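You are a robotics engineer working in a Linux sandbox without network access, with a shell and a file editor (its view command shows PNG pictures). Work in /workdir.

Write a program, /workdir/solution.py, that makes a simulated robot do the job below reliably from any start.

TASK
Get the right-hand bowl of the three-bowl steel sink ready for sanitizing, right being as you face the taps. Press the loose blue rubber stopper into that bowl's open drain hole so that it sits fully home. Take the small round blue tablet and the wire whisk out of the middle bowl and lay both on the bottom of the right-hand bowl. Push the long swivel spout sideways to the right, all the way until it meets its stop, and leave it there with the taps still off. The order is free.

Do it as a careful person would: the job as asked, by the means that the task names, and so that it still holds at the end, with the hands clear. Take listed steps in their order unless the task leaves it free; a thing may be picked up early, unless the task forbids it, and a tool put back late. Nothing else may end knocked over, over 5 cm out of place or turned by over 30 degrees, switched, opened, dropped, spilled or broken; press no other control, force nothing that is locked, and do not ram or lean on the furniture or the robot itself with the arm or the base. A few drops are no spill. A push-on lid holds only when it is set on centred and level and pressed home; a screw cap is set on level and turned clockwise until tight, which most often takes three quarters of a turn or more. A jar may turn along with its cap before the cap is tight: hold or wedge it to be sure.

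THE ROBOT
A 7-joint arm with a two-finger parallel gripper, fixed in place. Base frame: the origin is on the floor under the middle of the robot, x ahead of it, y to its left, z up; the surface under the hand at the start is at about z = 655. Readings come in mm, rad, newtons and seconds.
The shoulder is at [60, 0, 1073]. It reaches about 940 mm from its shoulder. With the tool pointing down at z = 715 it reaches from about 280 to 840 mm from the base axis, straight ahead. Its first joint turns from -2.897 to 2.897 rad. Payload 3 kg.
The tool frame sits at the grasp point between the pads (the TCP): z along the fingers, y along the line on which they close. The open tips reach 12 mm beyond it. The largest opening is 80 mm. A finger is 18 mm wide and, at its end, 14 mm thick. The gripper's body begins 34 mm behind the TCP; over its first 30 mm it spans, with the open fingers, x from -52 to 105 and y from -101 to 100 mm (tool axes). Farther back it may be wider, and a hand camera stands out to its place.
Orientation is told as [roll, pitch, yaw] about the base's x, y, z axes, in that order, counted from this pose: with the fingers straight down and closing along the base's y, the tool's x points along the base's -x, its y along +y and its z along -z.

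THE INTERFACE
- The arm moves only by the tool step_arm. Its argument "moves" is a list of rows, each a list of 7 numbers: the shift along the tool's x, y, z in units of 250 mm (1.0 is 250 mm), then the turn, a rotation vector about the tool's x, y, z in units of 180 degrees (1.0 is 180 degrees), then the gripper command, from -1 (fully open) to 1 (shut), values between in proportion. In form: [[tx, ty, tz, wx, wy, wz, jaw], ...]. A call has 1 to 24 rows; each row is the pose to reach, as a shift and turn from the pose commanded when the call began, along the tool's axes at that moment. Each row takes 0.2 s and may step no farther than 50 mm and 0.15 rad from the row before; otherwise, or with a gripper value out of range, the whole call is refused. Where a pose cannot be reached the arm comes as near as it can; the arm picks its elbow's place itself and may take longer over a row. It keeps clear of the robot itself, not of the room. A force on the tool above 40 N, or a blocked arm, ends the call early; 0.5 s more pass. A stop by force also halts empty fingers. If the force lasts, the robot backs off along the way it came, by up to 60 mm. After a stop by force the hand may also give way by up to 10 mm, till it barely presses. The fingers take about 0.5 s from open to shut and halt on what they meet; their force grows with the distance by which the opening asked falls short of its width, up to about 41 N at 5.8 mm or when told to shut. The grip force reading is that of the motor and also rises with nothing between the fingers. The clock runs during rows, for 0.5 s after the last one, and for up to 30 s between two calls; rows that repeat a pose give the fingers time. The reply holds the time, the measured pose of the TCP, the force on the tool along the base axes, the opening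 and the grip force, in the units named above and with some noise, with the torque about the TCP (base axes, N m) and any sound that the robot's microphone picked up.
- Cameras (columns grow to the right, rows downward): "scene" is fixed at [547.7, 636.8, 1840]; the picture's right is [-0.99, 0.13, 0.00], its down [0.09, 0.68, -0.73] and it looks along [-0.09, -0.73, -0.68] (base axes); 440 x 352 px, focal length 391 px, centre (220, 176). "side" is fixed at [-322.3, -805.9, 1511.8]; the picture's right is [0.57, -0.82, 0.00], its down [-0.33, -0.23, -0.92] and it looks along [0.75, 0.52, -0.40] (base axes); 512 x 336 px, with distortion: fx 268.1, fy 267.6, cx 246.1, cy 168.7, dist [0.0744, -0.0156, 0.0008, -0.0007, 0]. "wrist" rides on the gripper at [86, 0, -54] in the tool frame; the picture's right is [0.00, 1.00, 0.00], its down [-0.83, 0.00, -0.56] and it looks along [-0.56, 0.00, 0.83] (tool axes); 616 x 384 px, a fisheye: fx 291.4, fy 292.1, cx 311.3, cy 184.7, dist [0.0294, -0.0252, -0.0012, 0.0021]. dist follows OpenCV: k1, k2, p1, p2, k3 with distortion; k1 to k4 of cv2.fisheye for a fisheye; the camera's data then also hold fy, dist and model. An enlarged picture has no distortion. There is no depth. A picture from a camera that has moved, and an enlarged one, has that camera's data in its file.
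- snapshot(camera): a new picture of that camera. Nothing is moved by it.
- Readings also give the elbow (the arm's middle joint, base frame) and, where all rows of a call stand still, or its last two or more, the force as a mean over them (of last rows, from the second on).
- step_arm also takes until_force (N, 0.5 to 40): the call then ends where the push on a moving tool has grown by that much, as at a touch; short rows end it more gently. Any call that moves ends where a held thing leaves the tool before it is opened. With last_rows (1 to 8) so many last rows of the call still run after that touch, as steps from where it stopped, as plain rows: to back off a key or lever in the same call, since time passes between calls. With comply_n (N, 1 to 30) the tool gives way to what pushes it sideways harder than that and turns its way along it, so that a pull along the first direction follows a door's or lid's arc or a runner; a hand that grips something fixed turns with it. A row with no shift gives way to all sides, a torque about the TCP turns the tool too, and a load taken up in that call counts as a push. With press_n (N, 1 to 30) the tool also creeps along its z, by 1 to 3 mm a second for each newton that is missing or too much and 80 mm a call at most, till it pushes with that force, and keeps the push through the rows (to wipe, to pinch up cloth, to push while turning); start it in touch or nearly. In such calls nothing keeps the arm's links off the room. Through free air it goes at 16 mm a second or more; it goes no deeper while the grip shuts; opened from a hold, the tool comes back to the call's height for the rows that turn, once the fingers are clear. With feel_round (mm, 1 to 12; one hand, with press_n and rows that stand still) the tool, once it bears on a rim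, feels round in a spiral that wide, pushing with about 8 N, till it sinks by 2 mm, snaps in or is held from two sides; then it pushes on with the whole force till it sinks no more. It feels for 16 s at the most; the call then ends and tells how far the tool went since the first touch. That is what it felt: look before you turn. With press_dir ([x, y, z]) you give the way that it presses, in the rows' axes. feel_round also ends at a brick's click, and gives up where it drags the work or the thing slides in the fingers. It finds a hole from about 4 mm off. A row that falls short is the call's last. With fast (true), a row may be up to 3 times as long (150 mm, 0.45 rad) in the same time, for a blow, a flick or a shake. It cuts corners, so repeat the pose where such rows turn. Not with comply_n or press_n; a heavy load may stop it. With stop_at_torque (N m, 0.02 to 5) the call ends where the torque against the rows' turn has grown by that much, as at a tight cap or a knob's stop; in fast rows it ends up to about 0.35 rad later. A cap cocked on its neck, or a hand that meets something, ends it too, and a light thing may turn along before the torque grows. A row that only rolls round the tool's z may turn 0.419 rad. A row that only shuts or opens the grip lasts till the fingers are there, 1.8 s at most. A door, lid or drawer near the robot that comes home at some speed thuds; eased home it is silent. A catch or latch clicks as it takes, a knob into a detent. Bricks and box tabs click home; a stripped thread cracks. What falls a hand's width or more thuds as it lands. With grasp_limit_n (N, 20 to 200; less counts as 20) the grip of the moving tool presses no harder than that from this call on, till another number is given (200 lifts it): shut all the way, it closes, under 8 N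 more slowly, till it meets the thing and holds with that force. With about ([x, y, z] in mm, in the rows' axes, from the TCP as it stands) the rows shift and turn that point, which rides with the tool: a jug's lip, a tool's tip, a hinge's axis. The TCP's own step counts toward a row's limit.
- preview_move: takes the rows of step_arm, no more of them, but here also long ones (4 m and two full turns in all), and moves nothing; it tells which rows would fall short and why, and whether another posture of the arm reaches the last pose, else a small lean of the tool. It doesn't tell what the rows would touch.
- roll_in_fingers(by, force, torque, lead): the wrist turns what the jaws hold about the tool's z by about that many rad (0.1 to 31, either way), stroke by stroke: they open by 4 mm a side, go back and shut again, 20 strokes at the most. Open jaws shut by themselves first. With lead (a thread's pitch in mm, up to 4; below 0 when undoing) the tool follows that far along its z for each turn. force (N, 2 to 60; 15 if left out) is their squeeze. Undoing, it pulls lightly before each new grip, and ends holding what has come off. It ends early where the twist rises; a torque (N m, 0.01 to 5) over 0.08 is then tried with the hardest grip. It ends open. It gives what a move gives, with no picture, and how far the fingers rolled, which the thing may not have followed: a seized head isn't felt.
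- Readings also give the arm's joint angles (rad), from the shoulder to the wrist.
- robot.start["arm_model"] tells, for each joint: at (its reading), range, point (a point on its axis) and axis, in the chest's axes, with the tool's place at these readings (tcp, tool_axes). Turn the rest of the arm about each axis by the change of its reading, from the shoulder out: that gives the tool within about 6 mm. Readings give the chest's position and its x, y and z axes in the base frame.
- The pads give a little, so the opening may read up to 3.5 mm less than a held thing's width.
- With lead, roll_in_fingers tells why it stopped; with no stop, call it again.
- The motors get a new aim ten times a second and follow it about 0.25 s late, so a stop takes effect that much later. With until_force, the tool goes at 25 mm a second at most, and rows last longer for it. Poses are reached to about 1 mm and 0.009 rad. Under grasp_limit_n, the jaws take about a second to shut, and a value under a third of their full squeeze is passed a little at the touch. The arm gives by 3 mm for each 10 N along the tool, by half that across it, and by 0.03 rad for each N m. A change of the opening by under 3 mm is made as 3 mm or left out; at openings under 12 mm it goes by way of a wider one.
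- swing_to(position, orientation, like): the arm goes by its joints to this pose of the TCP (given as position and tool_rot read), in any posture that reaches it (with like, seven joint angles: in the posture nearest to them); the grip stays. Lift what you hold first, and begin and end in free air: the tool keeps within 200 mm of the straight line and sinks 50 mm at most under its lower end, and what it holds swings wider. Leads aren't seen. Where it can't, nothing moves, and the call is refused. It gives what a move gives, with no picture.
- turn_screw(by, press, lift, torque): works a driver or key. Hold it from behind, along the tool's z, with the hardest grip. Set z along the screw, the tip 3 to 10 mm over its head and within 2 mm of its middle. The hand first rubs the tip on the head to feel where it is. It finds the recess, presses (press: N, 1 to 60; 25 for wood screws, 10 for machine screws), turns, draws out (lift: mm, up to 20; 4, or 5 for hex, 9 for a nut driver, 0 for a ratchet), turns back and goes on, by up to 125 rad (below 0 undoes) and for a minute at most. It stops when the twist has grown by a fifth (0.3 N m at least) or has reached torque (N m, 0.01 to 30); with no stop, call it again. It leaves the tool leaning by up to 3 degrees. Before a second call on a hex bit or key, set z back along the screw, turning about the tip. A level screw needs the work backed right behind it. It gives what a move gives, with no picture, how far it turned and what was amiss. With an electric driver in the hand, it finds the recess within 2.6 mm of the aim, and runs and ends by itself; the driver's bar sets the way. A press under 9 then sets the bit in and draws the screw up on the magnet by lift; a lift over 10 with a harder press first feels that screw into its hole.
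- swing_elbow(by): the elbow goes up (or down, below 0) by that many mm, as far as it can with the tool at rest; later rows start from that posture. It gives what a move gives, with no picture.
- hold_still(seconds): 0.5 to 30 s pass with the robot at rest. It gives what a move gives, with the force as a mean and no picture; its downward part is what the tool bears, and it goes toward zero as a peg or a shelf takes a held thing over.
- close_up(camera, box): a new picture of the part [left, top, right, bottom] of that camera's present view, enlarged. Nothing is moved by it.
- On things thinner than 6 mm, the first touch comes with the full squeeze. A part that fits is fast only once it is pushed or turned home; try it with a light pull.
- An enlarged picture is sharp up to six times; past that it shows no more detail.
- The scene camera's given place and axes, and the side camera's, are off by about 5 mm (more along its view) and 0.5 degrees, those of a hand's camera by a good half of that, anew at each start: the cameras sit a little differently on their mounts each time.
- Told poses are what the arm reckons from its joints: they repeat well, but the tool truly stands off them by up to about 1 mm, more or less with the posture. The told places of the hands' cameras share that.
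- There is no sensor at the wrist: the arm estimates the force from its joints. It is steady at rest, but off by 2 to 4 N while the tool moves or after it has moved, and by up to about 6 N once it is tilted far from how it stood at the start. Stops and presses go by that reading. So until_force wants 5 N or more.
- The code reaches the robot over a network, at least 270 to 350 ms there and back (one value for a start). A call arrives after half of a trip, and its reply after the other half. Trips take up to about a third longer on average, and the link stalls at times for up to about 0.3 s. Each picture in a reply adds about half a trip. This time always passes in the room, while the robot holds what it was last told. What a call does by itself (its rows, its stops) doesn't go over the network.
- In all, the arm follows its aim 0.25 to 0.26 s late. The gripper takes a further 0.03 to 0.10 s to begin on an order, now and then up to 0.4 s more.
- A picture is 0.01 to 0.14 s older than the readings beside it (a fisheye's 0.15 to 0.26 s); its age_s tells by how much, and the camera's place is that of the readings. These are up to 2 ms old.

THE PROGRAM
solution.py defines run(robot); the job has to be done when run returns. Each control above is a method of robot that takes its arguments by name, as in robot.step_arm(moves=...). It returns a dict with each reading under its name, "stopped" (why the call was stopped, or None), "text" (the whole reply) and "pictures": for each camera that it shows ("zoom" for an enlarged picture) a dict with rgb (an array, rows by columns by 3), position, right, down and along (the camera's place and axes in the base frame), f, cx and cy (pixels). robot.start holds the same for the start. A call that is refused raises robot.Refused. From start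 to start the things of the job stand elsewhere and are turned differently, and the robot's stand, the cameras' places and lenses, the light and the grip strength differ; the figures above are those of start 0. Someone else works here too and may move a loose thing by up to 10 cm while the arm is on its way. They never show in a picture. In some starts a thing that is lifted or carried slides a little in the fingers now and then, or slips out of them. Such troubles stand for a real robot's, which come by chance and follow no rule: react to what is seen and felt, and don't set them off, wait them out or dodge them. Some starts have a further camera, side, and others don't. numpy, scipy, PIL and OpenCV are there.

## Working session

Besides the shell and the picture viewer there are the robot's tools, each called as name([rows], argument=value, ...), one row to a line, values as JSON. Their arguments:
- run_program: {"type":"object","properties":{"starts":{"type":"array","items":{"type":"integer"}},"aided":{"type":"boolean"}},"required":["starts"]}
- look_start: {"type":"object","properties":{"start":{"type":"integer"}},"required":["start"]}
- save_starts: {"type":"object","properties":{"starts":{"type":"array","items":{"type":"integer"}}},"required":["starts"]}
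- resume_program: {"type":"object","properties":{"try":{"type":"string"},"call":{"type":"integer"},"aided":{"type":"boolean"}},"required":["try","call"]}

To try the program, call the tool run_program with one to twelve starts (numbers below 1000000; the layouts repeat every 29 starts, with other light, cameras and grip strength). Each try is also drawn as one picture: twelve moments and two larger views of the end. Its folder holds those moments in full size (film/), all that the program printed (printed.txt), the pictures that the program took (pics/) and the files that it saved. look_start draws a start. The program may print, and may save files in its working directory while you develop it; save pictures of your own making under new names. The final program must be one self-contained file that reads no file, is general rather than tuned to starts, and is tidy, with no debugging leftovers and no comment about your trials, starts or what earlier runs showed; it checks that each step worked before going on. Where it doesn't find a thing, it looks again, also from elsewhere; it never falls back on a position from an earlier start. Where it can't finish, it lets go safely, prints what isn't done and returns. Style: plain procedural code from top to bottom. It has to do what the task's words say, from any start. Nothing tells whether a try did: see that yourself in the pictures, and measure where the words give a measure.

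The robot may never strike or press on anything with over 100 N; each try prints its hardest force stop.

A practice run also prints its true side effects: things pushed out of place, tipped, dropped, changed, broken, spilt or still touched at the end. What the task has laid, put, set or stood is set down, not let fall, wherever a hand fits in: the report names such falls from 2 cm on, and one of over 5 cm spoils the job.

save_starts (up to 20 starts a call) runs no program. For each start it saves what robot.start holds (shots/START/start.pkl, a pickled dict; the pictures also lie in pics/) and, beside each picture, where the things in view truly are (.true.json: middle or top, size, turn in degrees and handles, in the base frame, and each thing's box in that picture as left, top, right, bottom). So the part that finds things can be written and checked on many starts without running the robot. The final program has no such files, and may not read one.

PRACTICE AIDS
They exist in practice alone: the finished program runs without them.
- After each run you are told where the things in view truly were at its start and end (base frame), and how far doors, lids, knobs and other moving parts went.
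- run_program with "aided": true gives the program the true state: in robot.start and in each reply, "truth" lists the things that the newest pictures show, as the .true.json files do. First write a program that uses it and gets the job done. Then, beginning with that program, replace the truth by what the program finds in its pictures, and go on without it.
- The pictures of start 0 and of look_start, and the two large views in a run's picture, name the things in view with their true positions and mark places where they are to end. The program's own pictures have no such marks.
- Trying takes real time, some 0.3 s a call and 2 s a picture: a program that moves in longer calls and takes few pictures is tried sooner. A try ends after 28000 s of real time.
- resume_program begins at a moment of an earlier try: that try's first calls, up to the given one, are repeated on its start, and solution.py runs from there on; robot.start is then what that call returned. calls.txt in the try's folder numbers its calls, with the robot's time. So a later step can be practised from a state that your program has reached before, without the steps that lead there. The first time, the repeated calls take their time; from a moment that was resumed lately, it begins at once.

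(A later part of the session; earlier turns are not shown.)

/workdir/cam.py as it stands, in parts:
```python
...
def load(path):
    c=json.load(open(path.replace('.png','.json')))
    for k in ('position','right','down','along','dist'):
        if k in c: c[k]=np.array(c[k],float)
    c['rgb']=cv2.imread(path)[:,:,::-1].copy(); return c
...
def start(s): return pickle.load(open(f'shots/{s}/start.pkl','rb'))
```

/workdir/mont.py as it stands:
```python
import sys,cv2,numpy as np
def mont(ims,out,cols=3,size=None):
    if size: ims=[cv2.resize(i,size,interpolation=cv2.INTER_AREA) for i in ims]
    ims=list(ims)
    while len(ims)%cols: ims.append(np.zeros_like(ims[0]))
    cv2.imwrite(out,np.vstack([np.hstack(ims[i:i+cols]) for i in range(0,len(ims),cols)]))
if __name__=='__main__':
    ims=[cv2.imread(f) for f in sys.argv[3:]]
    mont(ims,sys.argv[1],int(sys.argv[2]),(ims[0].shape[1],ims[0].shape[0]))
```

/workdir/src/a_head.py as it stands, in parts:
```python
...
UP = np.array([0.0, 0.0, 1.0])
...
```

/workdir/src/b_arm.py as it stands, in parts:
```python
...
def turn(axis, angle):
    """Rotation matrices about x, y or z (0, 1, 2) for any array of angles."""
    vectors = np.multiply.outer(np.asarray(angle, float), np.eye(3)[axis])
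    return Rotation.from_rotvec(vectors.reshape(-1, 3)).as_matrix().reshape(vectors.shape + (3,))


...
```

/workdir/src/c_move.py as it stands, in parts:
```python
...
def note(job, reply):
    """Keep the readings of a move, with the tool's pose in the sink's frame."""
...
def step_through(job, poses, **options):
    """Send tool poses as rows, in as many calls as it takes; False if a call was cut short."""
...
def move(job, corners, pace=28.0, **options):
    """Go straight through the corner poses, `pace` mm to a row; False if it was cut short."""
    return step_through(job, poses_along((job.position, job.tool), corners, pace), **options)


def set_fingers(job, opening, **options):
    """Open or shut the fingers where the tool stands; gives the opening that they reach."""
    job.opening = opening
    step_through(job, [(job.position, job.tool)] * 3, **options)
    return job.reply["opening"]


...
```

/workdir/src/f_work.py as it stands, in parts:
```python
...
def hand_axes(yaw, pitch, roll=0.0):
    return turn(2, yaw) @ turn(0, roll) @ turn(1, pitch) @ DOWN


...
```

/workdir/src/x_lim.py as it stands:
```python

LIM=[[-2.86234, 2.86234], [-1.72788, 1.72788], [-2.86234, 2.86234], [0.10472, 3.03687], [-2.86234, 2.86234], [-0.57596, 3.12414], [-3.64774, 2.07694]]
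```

View /workdir/v/m8.png

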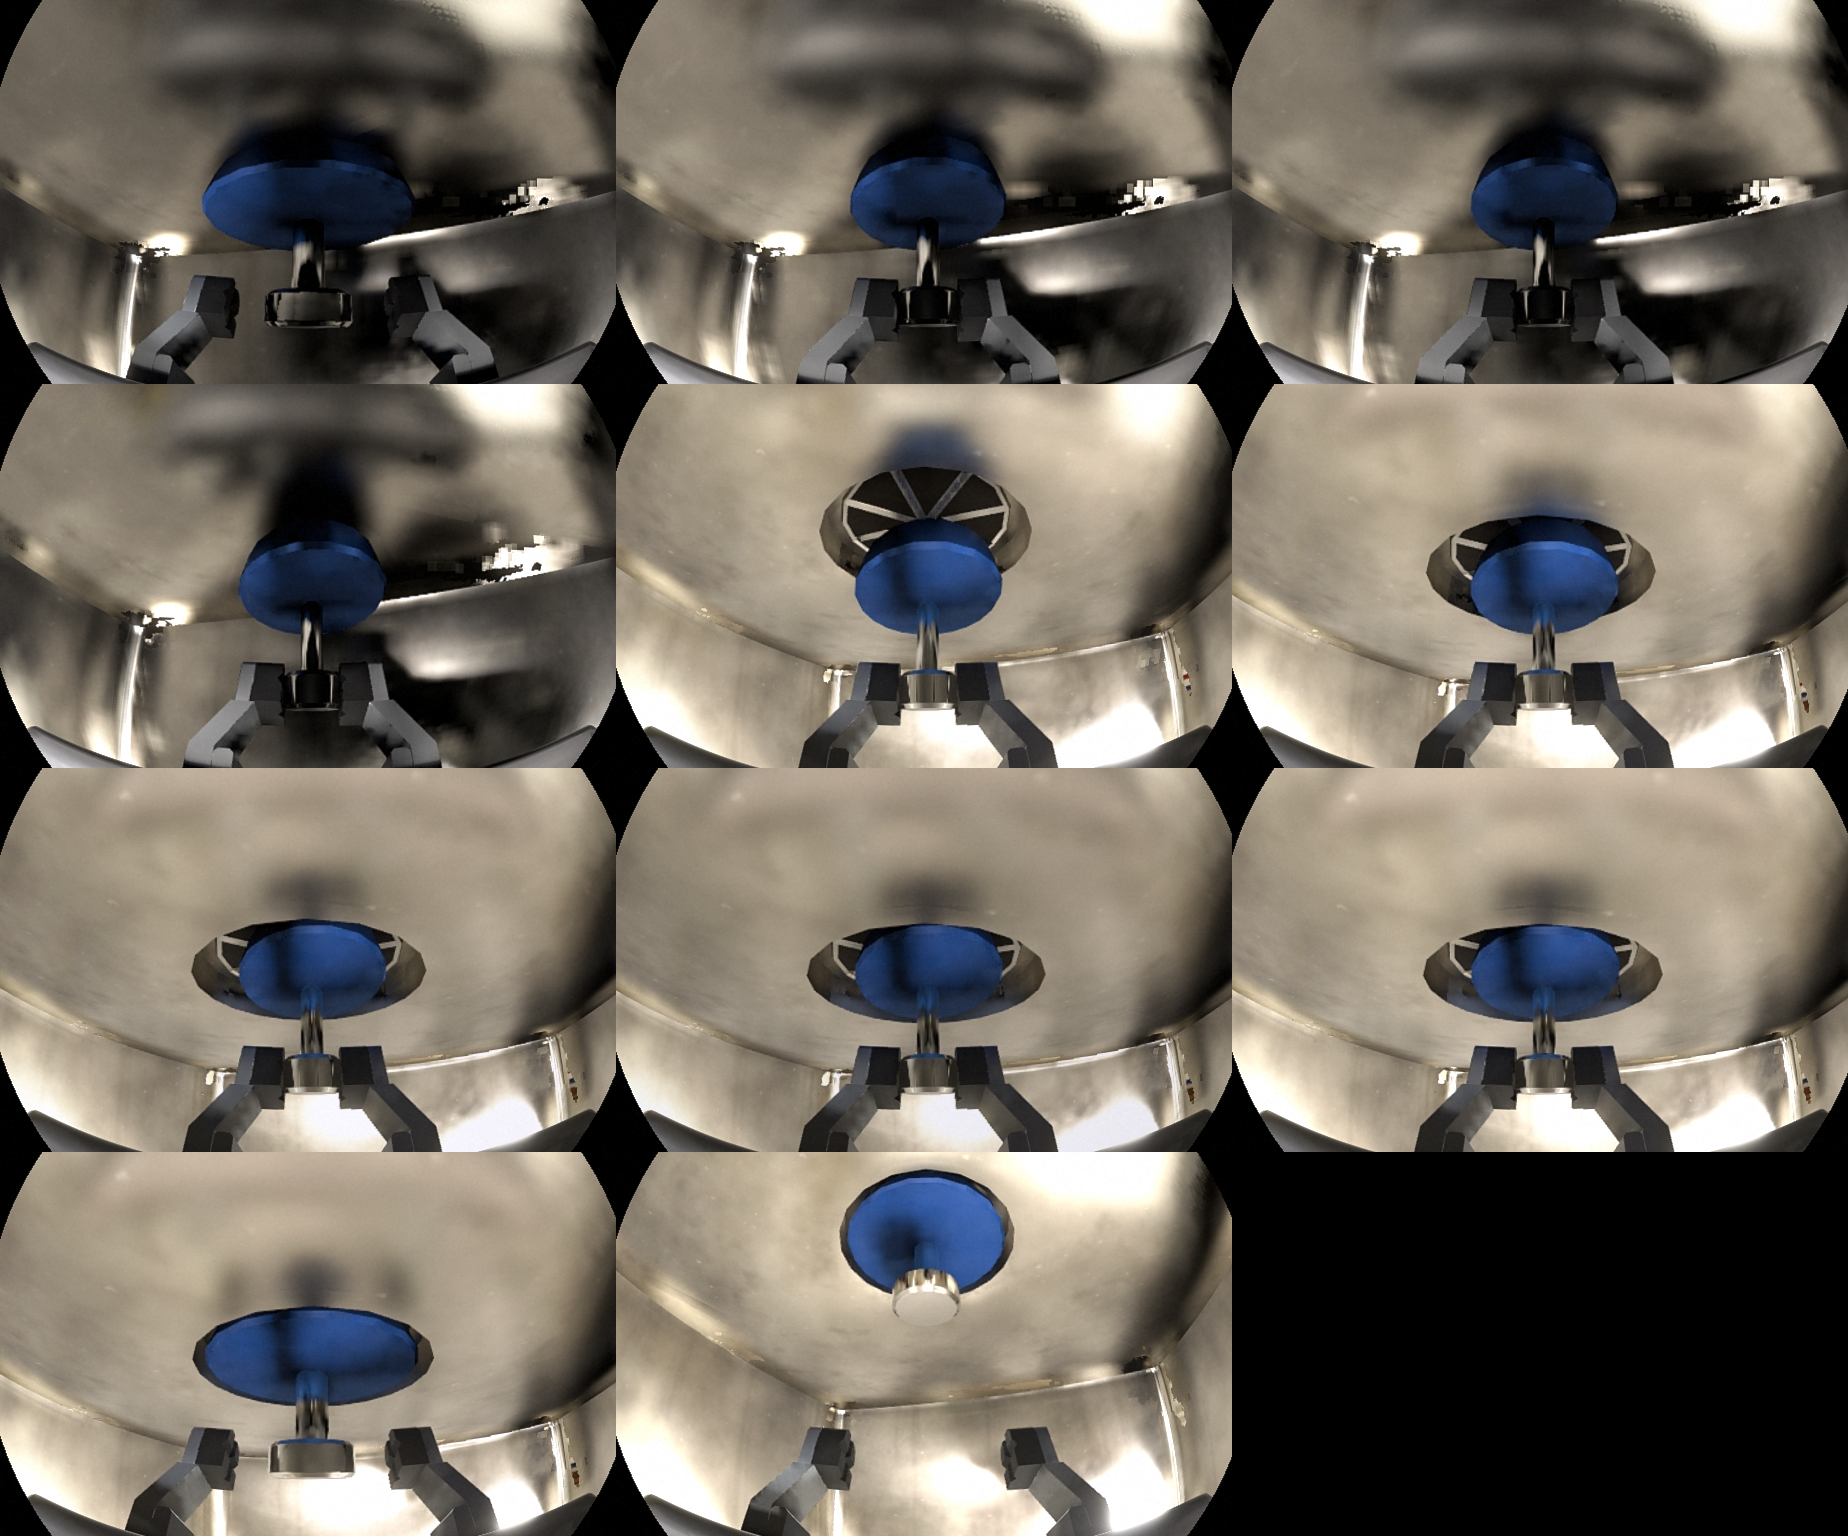

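```bash
cd /workdir && cat runs/008_start4/calls.txt | sed -n 15,60p; cat > src/x_plug.py <<'E'


import pickle
def run(robot):
    job=SimpleNamespace(shoulder=np.array([60,0,1073.]),limits=np.array(LIM),random=np.random.default_rng(0),spout=[np.radians(47)],
        opening=56,load=np.zeros((0,4)),held=None,mount=np.zeros(6),plug=None,tablet=None,whisk=None,seated=False)
    job.robot=robot
    job.origin=np.array([556,-462,0.]); job.axes=turn(2,0.0); note(job,robot.start)
    def P(tag,pic=False):
        r=job.reply
        print(tag,job.position.round(1),'F',r['ft_force'],'open',r['opening'],'gf',r['grasp_force'],r['stopped'],[l for l in r['text'].split('\n') if 'sound' in l or 'heard' in l])
        if pic:
            s=robot.snapshot(camera='wrist')
            print('   truth',[(t['name'],t['centre'],t.get('tilt')) for t in s.get('truth',[]) if t['name']=='sink stopper'])
    set_fingers(job,0.0,grasp_limit_n=25); P('shut25')
    p0=job.position.copy(); ax=job.tool.copy()
    over=p0+12*UP-[183,-39,0]
    move(job,[(p0+12*UP,ax),(over,ax)],pace=12); P('over')
    move(job,[(over-18*UP,ax)],pace=3); P('down 6',True)
    set_fingers(job,56); P('open'); print(job.reply['text'])
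    note(job,robot.hold_still(seconds=1.0)); P('still',True)
    yaw=np.arctan2(-ax[0,1],ax[1,1]); v=hand_axes(yaw,0.0)
    move(job,[(job.position+50*UP,ax),(np.array([0,0,735.]),v)],pace=12); P('up')
    set_fingers(job,0.0); P('shut',True)
    move(job,[(np.array([0,0,700.]),v)],pace=2,until_force=6); P('touch',True)
    for f in (10,18,25,30):
        step_through(job,[(job.position,job.tool)]*8,press_n=f); P('press %d'%f,True)
    print(job.reply['text'])
    move(job,[(job.position+70*UP,v)],pace=12); P('up',True)
E
cat src/a_head.py src/b_arm.py src/c_move.py src/d_see.py src/f_work.py src/x_lim.py src/x_plug.py > solution.py
```

```text
15 28.0 s step_arm
16 28.3 s close_up
17 30.8 s step_arm
18 34.0 s step_arm
19 34.4 s snapshot
20 37.5 s step_arm
21 39.5 s hold_still
22 39.8 s snapshot
23 41.5 s step_arm
24 43.4 s hold_still
25 43.7 s snapshot
26 45.1 s step_arm
27 45.5 s snapshot
28 49.7 s step_arm
29 50.1 s snapshot
30 51.9 s step_arm
31 53.6 s step_arm
32 55.3 s step_arm
33 57.0 s step_arm
34 58.8 s step_arm
35 59.1 s snapshot
36 61.0 s step_arm
37 62.6 s step_arm
38 64.3 s step_arm
39 64.7 s snapshot
40 66.5 s step_arm
41 68.2 s step_arm
42 68.6 s snapshot
43 70.4 s step_arm
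44 72.1 s step_arm
45 72.5 s snapshot
46 74.0 s step_arm
47 76.6 s step_arm
48 76.9 s snapshot
49 79.2 s step_arm
50 79.5 s snapshot
```

resume_program(try="007_start4", call=18, aided=true)

```text
start 4: the program ran to its end; ended at 72 s after 22 calls; force stops 4, the hardest at 40 N; side effects: none; picture: runs/009_start4/film.png
truly, at the start (base frame, mm): sink stopper middle [739.0, -501.0, 681.0], turned 170.0 degrees; sanitize sink drain top [556.0, -462.0, 639.0], turned -90.0 degrees; sanitizer tablet middle [456.0, 1.0, 660.0], turned 105.0 degrees; sanitize sink top [556.0, -462.0, 655.0], turned -90.0 degrees; whisk middle [634.0, 74.0, 682.0], turned -90.0 degrees; sink spout middle [672.0, 111.0, 1142.0], turned to -45.0 degrees (shut -52.0, open 52.0)
truly, at the end (base frame, mm): sink stopper middle [557.0, -462.0, 665.0], turned 170.0 degrees; sanitize sink drain top [556.0, -462.0, 639.0], turned -90.0 degrees; sanitize sink top [556.0, -462.0, 655.0], turned -90.0 degrees; whisk middle [634.0, 74.0, 682.0], turned -90.0 degrees; sink spout middle [672.0, 111.0, 1142.0], turned to -45.0 degrees (shut -52.0, open 52.0)
truly, parts that move: sink spout turns from -52 (shut) to 52 (open) degrees: -45 at the start, -45 to -45 on the way, -45 at the end
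: [0.1, 0.1, 1073.1]
chest axes: [[1.0, 0.0, 0.0], [0.0, 1.0, 0.0], [0.0, 0.0, 1.0]]
still [ -2.3   1.2 697.2] F [0.4, -2.1, -0.4] open 56.4 gf 0.0 None []
   truth [('sink stopper', [556.0, -461.0, 665.0], 0)]
up [-2.000e-01 -4.000e-01  7.347e+02] F [0.2, -0.4, 0.3] open 56.4 gf 0.0 None []
shut [ 0.00e+00 -4.00e-01  7.35e+02] F [0.1, -0.2, 0.4] open 0.0 gf 28.9 None []
   truth [('sink stopper', [556.0, -461.0, 665.0], 0)]
touch [-1.000e-01  5.000e-01  7.016e+02] F [-0.9, 1.3, 5.2] open 0.0 gf 27.9 None []
   truth [('sink stopper', [556.0, -461.0, 664.0], 0)]
press 10 [-1.000e-01  6.000e-01  6.986e+02] F [-0.8, 0.0, 5.0] open 0.0 gf 0.0 stopped in row 7: the force on the tool passed its limit at 40 N (the readings are from after the stop); the commanded pose is now the measured one []
   truth [('sink stopper', [556.0, -461.0, 662.0], 0)]
press 18 [-5.000e-01  6.000e-01  6.973e+02] F [-0.2, 0.2, 2.8] open 0.0 gf 0.0 stopped in row 3: the force on the tool passed its limit at 40 N (the readings are from after the stop); the commanded pose is now the measured one []
   truth [('sink stopper', [556.0, -462.0, 662.0], 0)]
press 25 [-6.000e-01  5.000e-01  6.985e+02] F [-0.3, 1.5, 4.1] open 0.0 gf 0.0 stopped in row 3: the force on the tool passed its limit at 40 N (the readings are from after the stop); the commanded pose is now the measured one []
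   truth [('sink stopper', [557.0, -462.0, 663.0], 0)]
press 30 [-7.000e-01  3.000e-01  6.987e+02] F [-1.3, 0.3, 2.8] open 0.0 gf 0.1 stopped in row 3: the force on the tool passed its limit at 40 N (the readings are from after the stop); the commanded pose is now the measured one []
   truth [('sink stopper', [557.0, -462.0, 662.0], 0)]
time: 68.6
position: [555.3, -461.7, 698.7]
tool_rot: [0.0, 0.0, -0.324]
ft_force: [-1.3, 0.3, 2.8]
mean force: [-2.44, 2.83, 10.84]
wrist_torque: [0.03, -0.04, -0.02]
opening: 0.0
grasp_force: 0.1
joint angles: [-0.609, 0.991, -0.154, 1.573, 0.232, 0.597, -0.562]
elbow: [306.2, -187.2, 1178.0]
joints allow a turn about the tool's z of: [2.967, -3.665]
chest position: [-0.1, 0.3, 1073.1]
chest axes: [[1.0, 0.0, 0.0002], [0.0, 1.0, -0.0002], [-0.0002, 0.0002, 1.0]]
stops so far: 4, the hardest at 40 N
stopped in row 3: the force on the tool passed its limit at 40 N (the readings are from after the stop); the commanded pose is now the measured one
up [-8.000e-01  5.000e-01  7.665e+02] F [0.3, -0.6, -0.8] open 0.0 gf 0.0 None []
   truth [('sink stopper', [557.0, -462.0, 665.0], 0)]
```

```bash
cd /workdir && head -30 runs/009_start4/printed.txt; python3 mont.py v/m8.png 3 $(ls runs/009_start4/pics/*wrist.png | tail -9); grep -h -o '"name": "sink stopper", "centre": [^]]*]' shots/*/pics/*.true.json | awk '{print $NF}' | sort | uniq -c
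```

```text
shut25 [181.  -37.9 703.7] F [0.4, -0.6, 0.5] open 21.9 gf 20.4 None []
over [ -1.4   1.1 715.3] F [2.3, -1.6, -1.6] open 20.3 gf 23.0 None []
down 6 [ -2.2   1.3 697.3] F [0.5, -2.1, -0.9] open 20.3 gf 22.5 None []
   truth [('sink stopper', [556.0, -461.0, 675.0], 0)]
open [ -2.3   1.2 697.2] F [0.4, -2.0, -0.4] open 56.4 gf 0.0 None []
time: 45.3
position: [553.7, -460.8, 697.2]
tool_rot: [0.002, -0.464, -0.325]
ft_force: [0.4, -2.0, -0.4]
mean force: [0.45, -2.05, -0.47]
wrist_torque: [0.29, 0.17, 0.14]
opening: 56.4
grasp_force: 0.0
joint angles: [-1.03, 0.993, 0.321, 1.824, 0.36, -0.051, -0.942]
elbow: [241.0, -249.9, 1179.9]
joints allow a turn about the tool's z of: [3.665, -4.014]
chest position: [0.1, 0.1, 1073.1]
chest axes: [[1.0, 0.0, 0.0], [0.0, 1.0, 0.0], [0.0, 0.0, 1.0]]
still [ -2.3   1.2 697.2] F [0.4, -2.1, -0.4] open 56.4 gf 0.0 None []
   truth [('sink stopper', [556.0, -461.0, 665.0], 0)]
up [-2.000e-01 -4.000e-01  7.347e+02] F [0.2, -0.4, 0.3] open 56.4 gf 0.0 None []
shut [ 0.00e+00 -4.00e-01  7.35e+02] F [0.1, -0.2, 0.4] open 0.0 gf 28.9 None []
   truth [('sink stopper', [556.0, -461.0, 665.0], 0)]
touch [-1.000e-01  5.000e-01  7.016e+02] F [-0.9, 1.3, 5.2] open 0.0 gf 27.9 None []
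   truth [('sink stopper', [556.0, -461.0, 664.0], 0)]
press 10 [-1.000e-01  6.000e-01  6.986e+02] F [-0.8, 0.0, 5.0] open 0.0 gf 0.0 stopped in row 7: the force on the tool passed its limit at 40 N (the readings are from after the stop); the commanded pose is now the measured one []
   truth [('sink stopper', [556.0, -461.0, 662.0], 0)]
press 18 [-5.000e-01  6.000e-01  6.973e+02] F [-0.2, 0.2, 2.8] open 0.0 gf 0.0 stopped in row 3: the force on the tool passed its limit at 40 N (the readings are from after the stop); the commanded pose is now the measured one []
   truth [('sink stopper', [556.0, -462.0, 662.0], 0)]
press 25 [-6.000e-01  5.000e-01  6.985e+02] F [-0.3, 1.5, 4.1] open 0.0 gf 0.0 stopped in row 3: the force on the tool passed its limit at 40 N (the readings are from after the stop); the commanded pose is now the measured one []
     87 681.0]
```

View /workdir/v/m8.png

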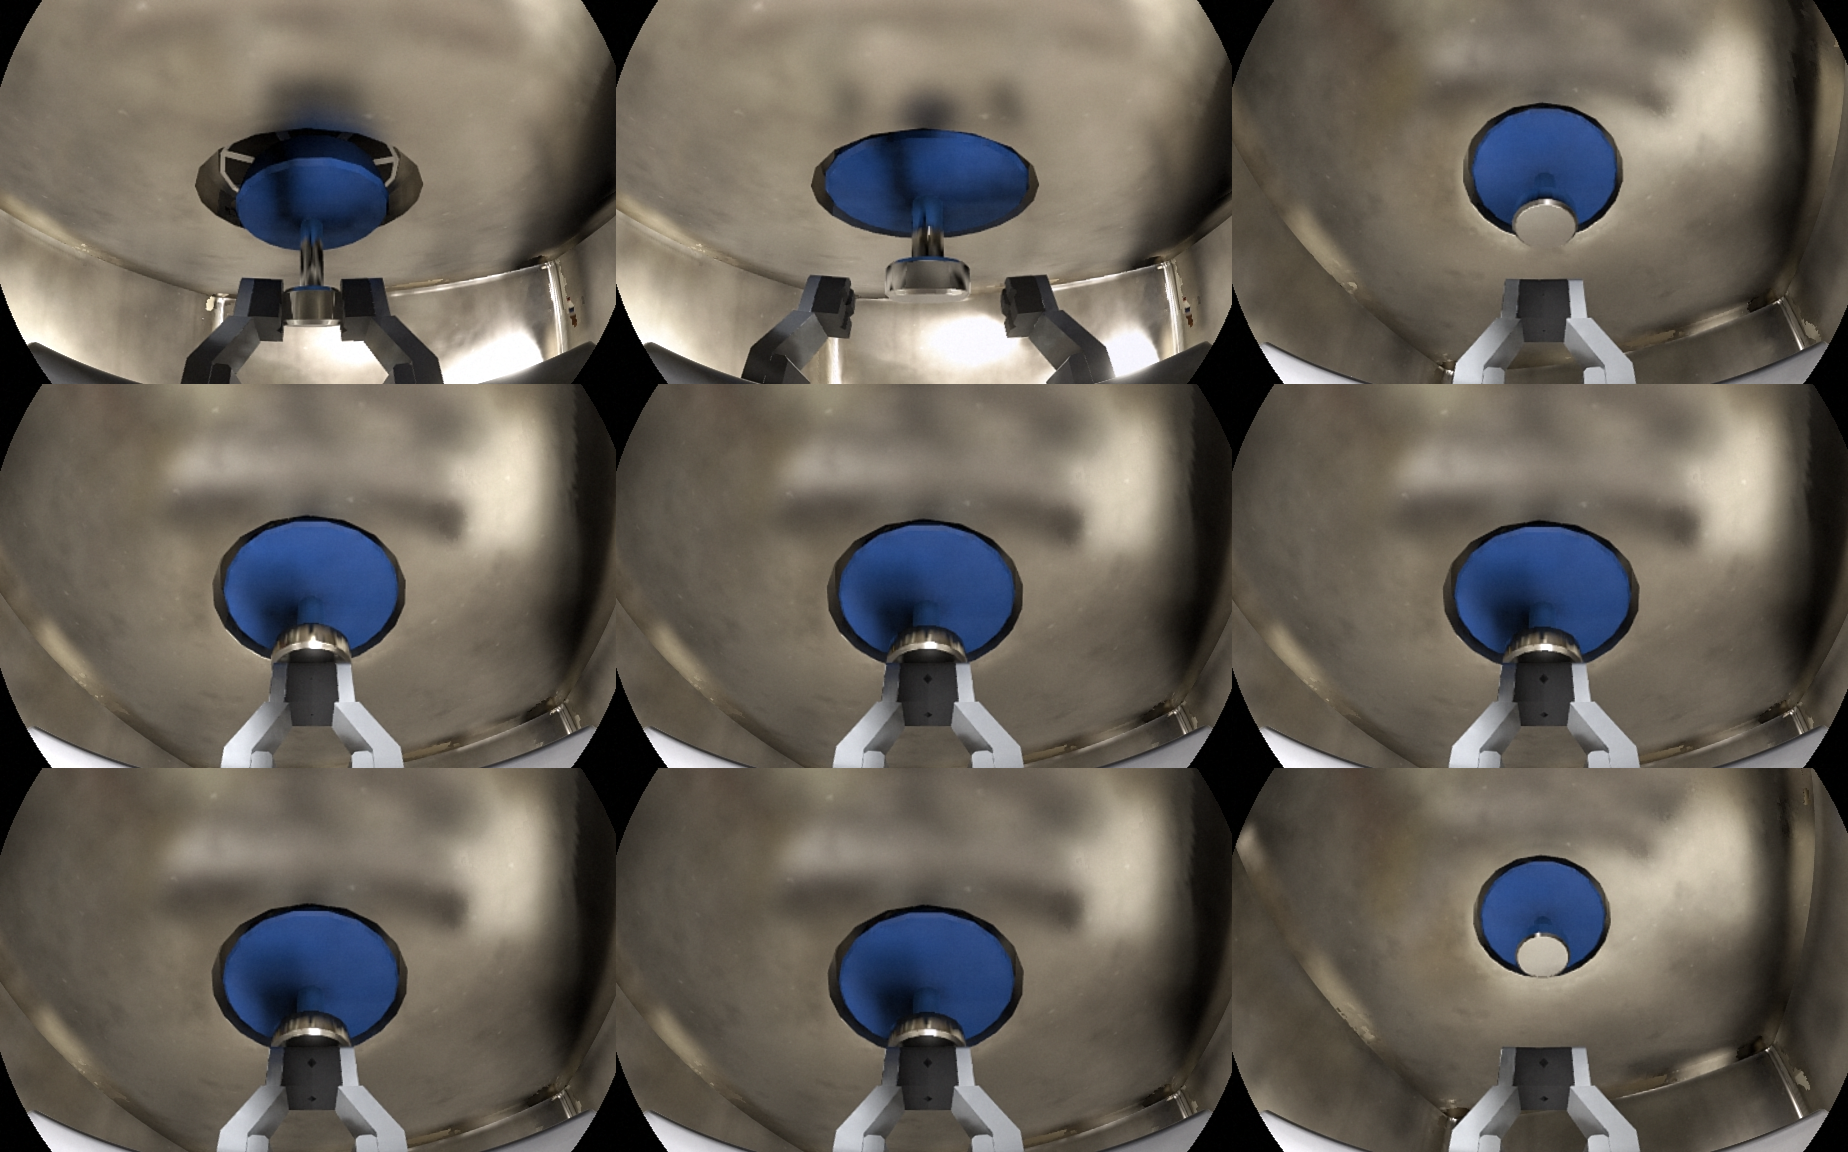

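```bash
cd /workdir && cat cam.py geo4.py devjob.py | head -120; python3 - <<'E'
import pickle,cv2,numpy as np
from mont import mont
S=[pickle.load(open(f'shots/{s}/start.pkl','rb')) for s in range(29)]
mont([cv2.resize(s['pictures']['wrist']['rgb'][...,::-1],(385,240),interpolation=cv2.INTER_AREA) for s in S],'v/allw.png',5)
mont([cv2.resize(s['pictures']['scene']['rgb'][...,::-1],(330,264),interpolation=cv2.INTER_AREA) for s in S],'v/alls.png',6)
for i,s in enumerate(S): print(i,np.round(s['position']),np.round(s['tool_rot'],2),list(s['pictures']),s['pictures']['scene']['rgb'].shape,s['pictures']['wrist']['rgb'].shape,s['pictures']['wrist'].get('model'),s['pictures']['wrist']['f'])
E
```

```text
import numpy as np, cv2, json, pickle, glob
def load(path):
    c=json.load(open(path.replace('.png','.json')))
    for k in ('position','right','down','along','dist'):
        if k in c: c[k]=np.array(c[k],float)
    c['rgb']=cv2.imread(path)[:,:,::-1].copy(); return c
def project(c,P):
    d=np.asarray(P,float)-c['position']
    x,y,z=d@c['right'],d@c['down'],d@c['along']
    m=c.get('model'); fy=c.get('fy',c['f'])
    if m=='fisheye':
        r=np.hypot(x,y)+1e-9; t=np.arctan2(r,z); k=c['dist']; t2=t*t
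        s=t*(1+t2*(k[0]+t2*(k[1]+t2*(k[2]+t2*k[3]))))/r; a,b=x*s,y*s; ok=t<1.2
    else:
        ok=z>1; z=np.where(ok,z,1); a,b=x/z,y/z
        if m=='radial':
            k=c['dist']; r2=a*a+b*b; ok=ok&(r2<2.2); g=1+r2*(k[0]+r2*(k[1]+r2*k[4]))
            a,b=a*g+2*k[2]*a*b+k[3]*(r2+2*a*a),b*g+k[2]*(r2+2*b*b)+2*k[3]*a*b
    return np.stack([np.where(ok,c['f']*a+c['cx'],-1e4),np.where(ok,fy*b+c['cy'],-1e4)],-1)
def ray(c,px):
    px=np.asarray(px,np.float64).reshape(-1,1,2)
    K=np.array([[c['f'],0,c['cx']],[0,c.get('fy',c['f']),c['cy']],[0,0,1]])
    m=c.get('model')
    if m=='fisheye': n=cv2.fisheye.undistortPoints(px,K,c['dist'])
    else: n=cv2.undistortPoints(px,K,c.get('dist',np.zeros(5)))
    n=n.reshape(-1,2); d=n[:,:1]*c['right']+n[:,1:]*c['down']+c['along']
    return d/np.linalg.norm(d,axis=1,keepdims=True)
def onz(c,px,z):
    d=ray(c,px); return c['position']+d*((z-c['position'][2])/d[:,2])[:,None]
def tri(obs):
    A=np.zeros((3,3));b=np.zeros(3)
    for c,px in obs:
        d=ray(c,px)[0];M=np.eye(3)-np.outer(d,d);A+=M;b+=M@c['position']
    P=np.linalg.solve(A,b)
    return P,[round(float(np.linalg.norm(project(c,P)-px)),1) for c,px in obs]
def truth(s):
    th={}
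    for f in glob.glob(f'shots/{s}/pics/*.true.json'):
        for t in json.load(open(f))['things']: th.setdefault(t['name'],t)
    return th
def frame(s):
    t=truth(s)['sanitize sink']; a=np.radians(t['yaw']+90)
    return np.array([*t['top'][:2],0.]),np.array([[np.cos(a),-np.sin(a),0],[np.sin(a),np.cos(a),0],[0,0,1]])
def start(s): return pickle.load(open(f'shots/{s}/start.pkl','rb'))
from cam import *
import sys
def sinkcam(s,cam):
    c=dict(start(s)['pictures'][cam]); O,F=frame(s)
    c['position']=(c['position']-O)@F
    for k in ('right','down','along'): c[k]=c[k]@F
    return c
def show(lst,name,sc=2,cols=2,draw=None):
    ims=[]
    for s,cam in lst:
        c=sinkcam(s,cam); im=np.zeros((384,616,3),np.uint8); a=c['rgb'][:,:,::-1]; im[:a.shape[0],:a.shape[1]]=a
        im=cv2.resize(im,None,fx=sc,fy=sc,interpolation=cv2.INTER_CUBIC)
        if draw:
            for L,col in draw:
                L=np.array(L,float); P=np.concatenate([np.linspace(L[i],L[i+1],20) for i in range(len(L)-1)]); q=(project(c,P)+.5)*sc-.5
                for a,b in zip(q[:-1],q[1:]):
                    if a[0]>-1000 and b[0]>-1000: cv2.line(im,tuple((a*16).astype(int)),tuple((b*16).astype(int)),col,1,cv2.LINE_AA,4)
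        cv2.putText(im,f'{s} {cam}',(5,20),0,.7,(0,255,255),2); ims.append(im)
    cv2.imwrite(name,np.vstack([np.hstack(ims[i:i+cols]) for i in range(0,len(ims),cols)]))
if __name__=='__main__':
    for s in range(29):
        print(s,[(k,sinkcam(s,k)['position'].round().astype(int).tolist()) for k in ('scene','side')], 'base',((-frame(s)[0])@frame(s)[1]).round()[:2])
    show([(0,'side'),(4,'wrist'),(5,'scene'),(13,'scene')],'v/a.png',1.5)
import numpy as np, cam
from types import SimpleNamespace
def mkjob(s):
    st=cam.start(s); O,F=cam.frame(s)
    return SimpleNamespace(origin=O,axes=F,shoulder=np.array([60.,0,1073]),limits=np.array(st['arm_model']['range']),random=np.random.default_rng(0),spout=[np.radians(47)])
def things(s):
    O,F=cam.frame(s); t=cam.truth(s); f=lambda p:((np.array(p)-O)@F)
    a=np.radians(t['whisk']['yaw'])-np.arctan2(F[1,0],F[0,0])
    return f(t['sink stopper']['centre'])[:2],f(t['sanitizer tablet']['centre'])[:2],f(t['whisk']['centre'])[:2],a
0 [ 288. -346. 1412.] [-0.  0. -0.] ['scene', 'wrist', 'side'] (352, 440, 3) (384, 616, 3) fisheye 291.4
1 [ 361. -141. 1451.] [-0. -0. -0.] ['scene', 'wrist', 'side'] (352, 440, 3) (384, 616, 3) fisheye 291.4
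2 [ 333.   48. 1465.] [0. 0. 0.] ['scene', 'wrist', 'side'] (352, 440, 3) (384, 616, 3) fisheye 291.4
3 [ 361.  -99. 1411.] [0. 0. 0.] ['scene', 'wrist', 'side'] (352, 440, 3) (384, 616, 3) fisheye 291.4
4 [ 273. -196. 1496.] [ 0.  0. -0.] ['scene', 'wrist', 'side'] (352, 440, 3) (384, 616, 3) fisheye 291.4
5 [ 328.   74. 1467.] [0. 0. 0.] ['scene', 'wrist', 'side'] (352, 440, 3) (384, 616, 3) fisheye 291.4
6 [ 471.  -13. 1412.] [ 0. -0.  0.] ['scene', 'wrist', 'side'] (352, 440, 3) (384, 616, 3) fisheye 291.4
7 [ -68. -328. 1480.] [0. 0. 0.] ['scene', 'wrist', 'side'] (352, 440, 3) (384, 616, 3) fisheye 291.4
8 [ 348. -232. 1412.] [0. 0. 0.] ['scene', 'wrist', 'side'] (352, 440, 3) (384, 616, 3) fisheye 291.4
9 [ 102. -320. 1463.] [0. 0. 0.] ['scene', 'wrist', 'side'] (352, 440, 3) (384, 616, 3) fisheye 291.4
10 [ 254.  310. 1412.] [0. 0. 0.] ['scene', 'wrist', 'side'] (352, 440, 3) (384, 616, 3) fisheye 291.4
11 [ 436.   46. 1435.] [0. 0. 0.] ['scene', 'wrist', 'side'] (352, 440, 3) (384, 616, 3) fisheye 291.4
12 [ 314.  120. 1477.] [0. 0. 0.] ['scene', 'wrist', 'side'] (352, 440, 3) (384, 616, 3) fisheye 291.4
13 [ 398. -100. 1456.] [0. 0. 0.] ['scene', 'wrist', 'side'] (352, 440, 3) (384, 616, 3) fisheye 291.4
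14 [ 328.  -72. 1503.] [ 0. -0.  0.] ['scene', 'wrist', 'side'] (352, 440, 3) (384, 616, 3) fisheye 291.4
15 [ 316. -262. 1412.] [0. 0. 0.] ['scene', 'wrist', 'side'] (352, 440, 3) (384, 616, 3) fisheye 291.4
16 [ 294.  163. 1487.] [0. 0. 0.] ['scene', 'wrist', 'side'] (352, 440, 3) (384, 616, 3) fisheye 291.4
17 [ 301.  149. 1497.] [0. 0. 0.] ['scene', 'wrist', 'side'] (352, 440, 3) (384, 616, 3) fisheye 291.4
18 [ 458.  160. 1412.] [0. 0. 0.] ['scene', 'wrist', 'side'] (352, 440, 3) (384, 616, 3) fisheye 291.4
19 [ 336. -208. 1412.] [-0.  0.  0.] ['scene', 'wrist', 'side'] (352, 440, 3) (384, 616, 3) fisheye 291.4
20 [  80.  326. 1482.] [0. 0. 0.] ['scene', 'wrist', 'side'] (352, 440, 3) (384, 616, 3) fisheye 291.4
21 [ 436.  213. 1411.] [0. 0. 0.] ['scene', 'wrist', 'side'] (352, 440, 3) (384, 616, 3) fisheye 291.4
22 [ 327.  -76. 1461.] [0. 0. 0.] ['scene', 'wrist', 'side'] (352, 440, 3) (384, 616, 3) fisheye 291.4
23 [ 444.   96. 1412.] [0. 0. 0.] ['scene', 'wrist', 'side'] (352, 440, 3) (384, 616, 3) fisheye 291.4
24 [ 384. -143. 1453.] [0. 0. 0.] ['scene', 'wrist', 'side'] (352, 440, 3) (384, 616, 3) fisheye 291.4
25 [ 336.    3. 1469.] [ 0. -0.  0.] ['scene', 'wrist', 'side'] (352, 440, 3) (384, 616, 3) fisheye 291.4
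26 [ 130.  389. 1412.] [-0. -0.  0.] ['scene', 'wrist', 'side'] (352, 440, 3) (384, 616, 3) fisheye 291.4
27 [ 427.   76. 1412.] [0. 0. 0.] ['scene', 'wrist', 'side'] (352, 440, 3) (384, 616, 3) fisheye 291.4
28 [ 294. -162. 1475.] [0. 0. 0.] ['scene', 'wrist', 'side'] (352, 440, 3) (384, 616, 3) fisheye 291.4
```

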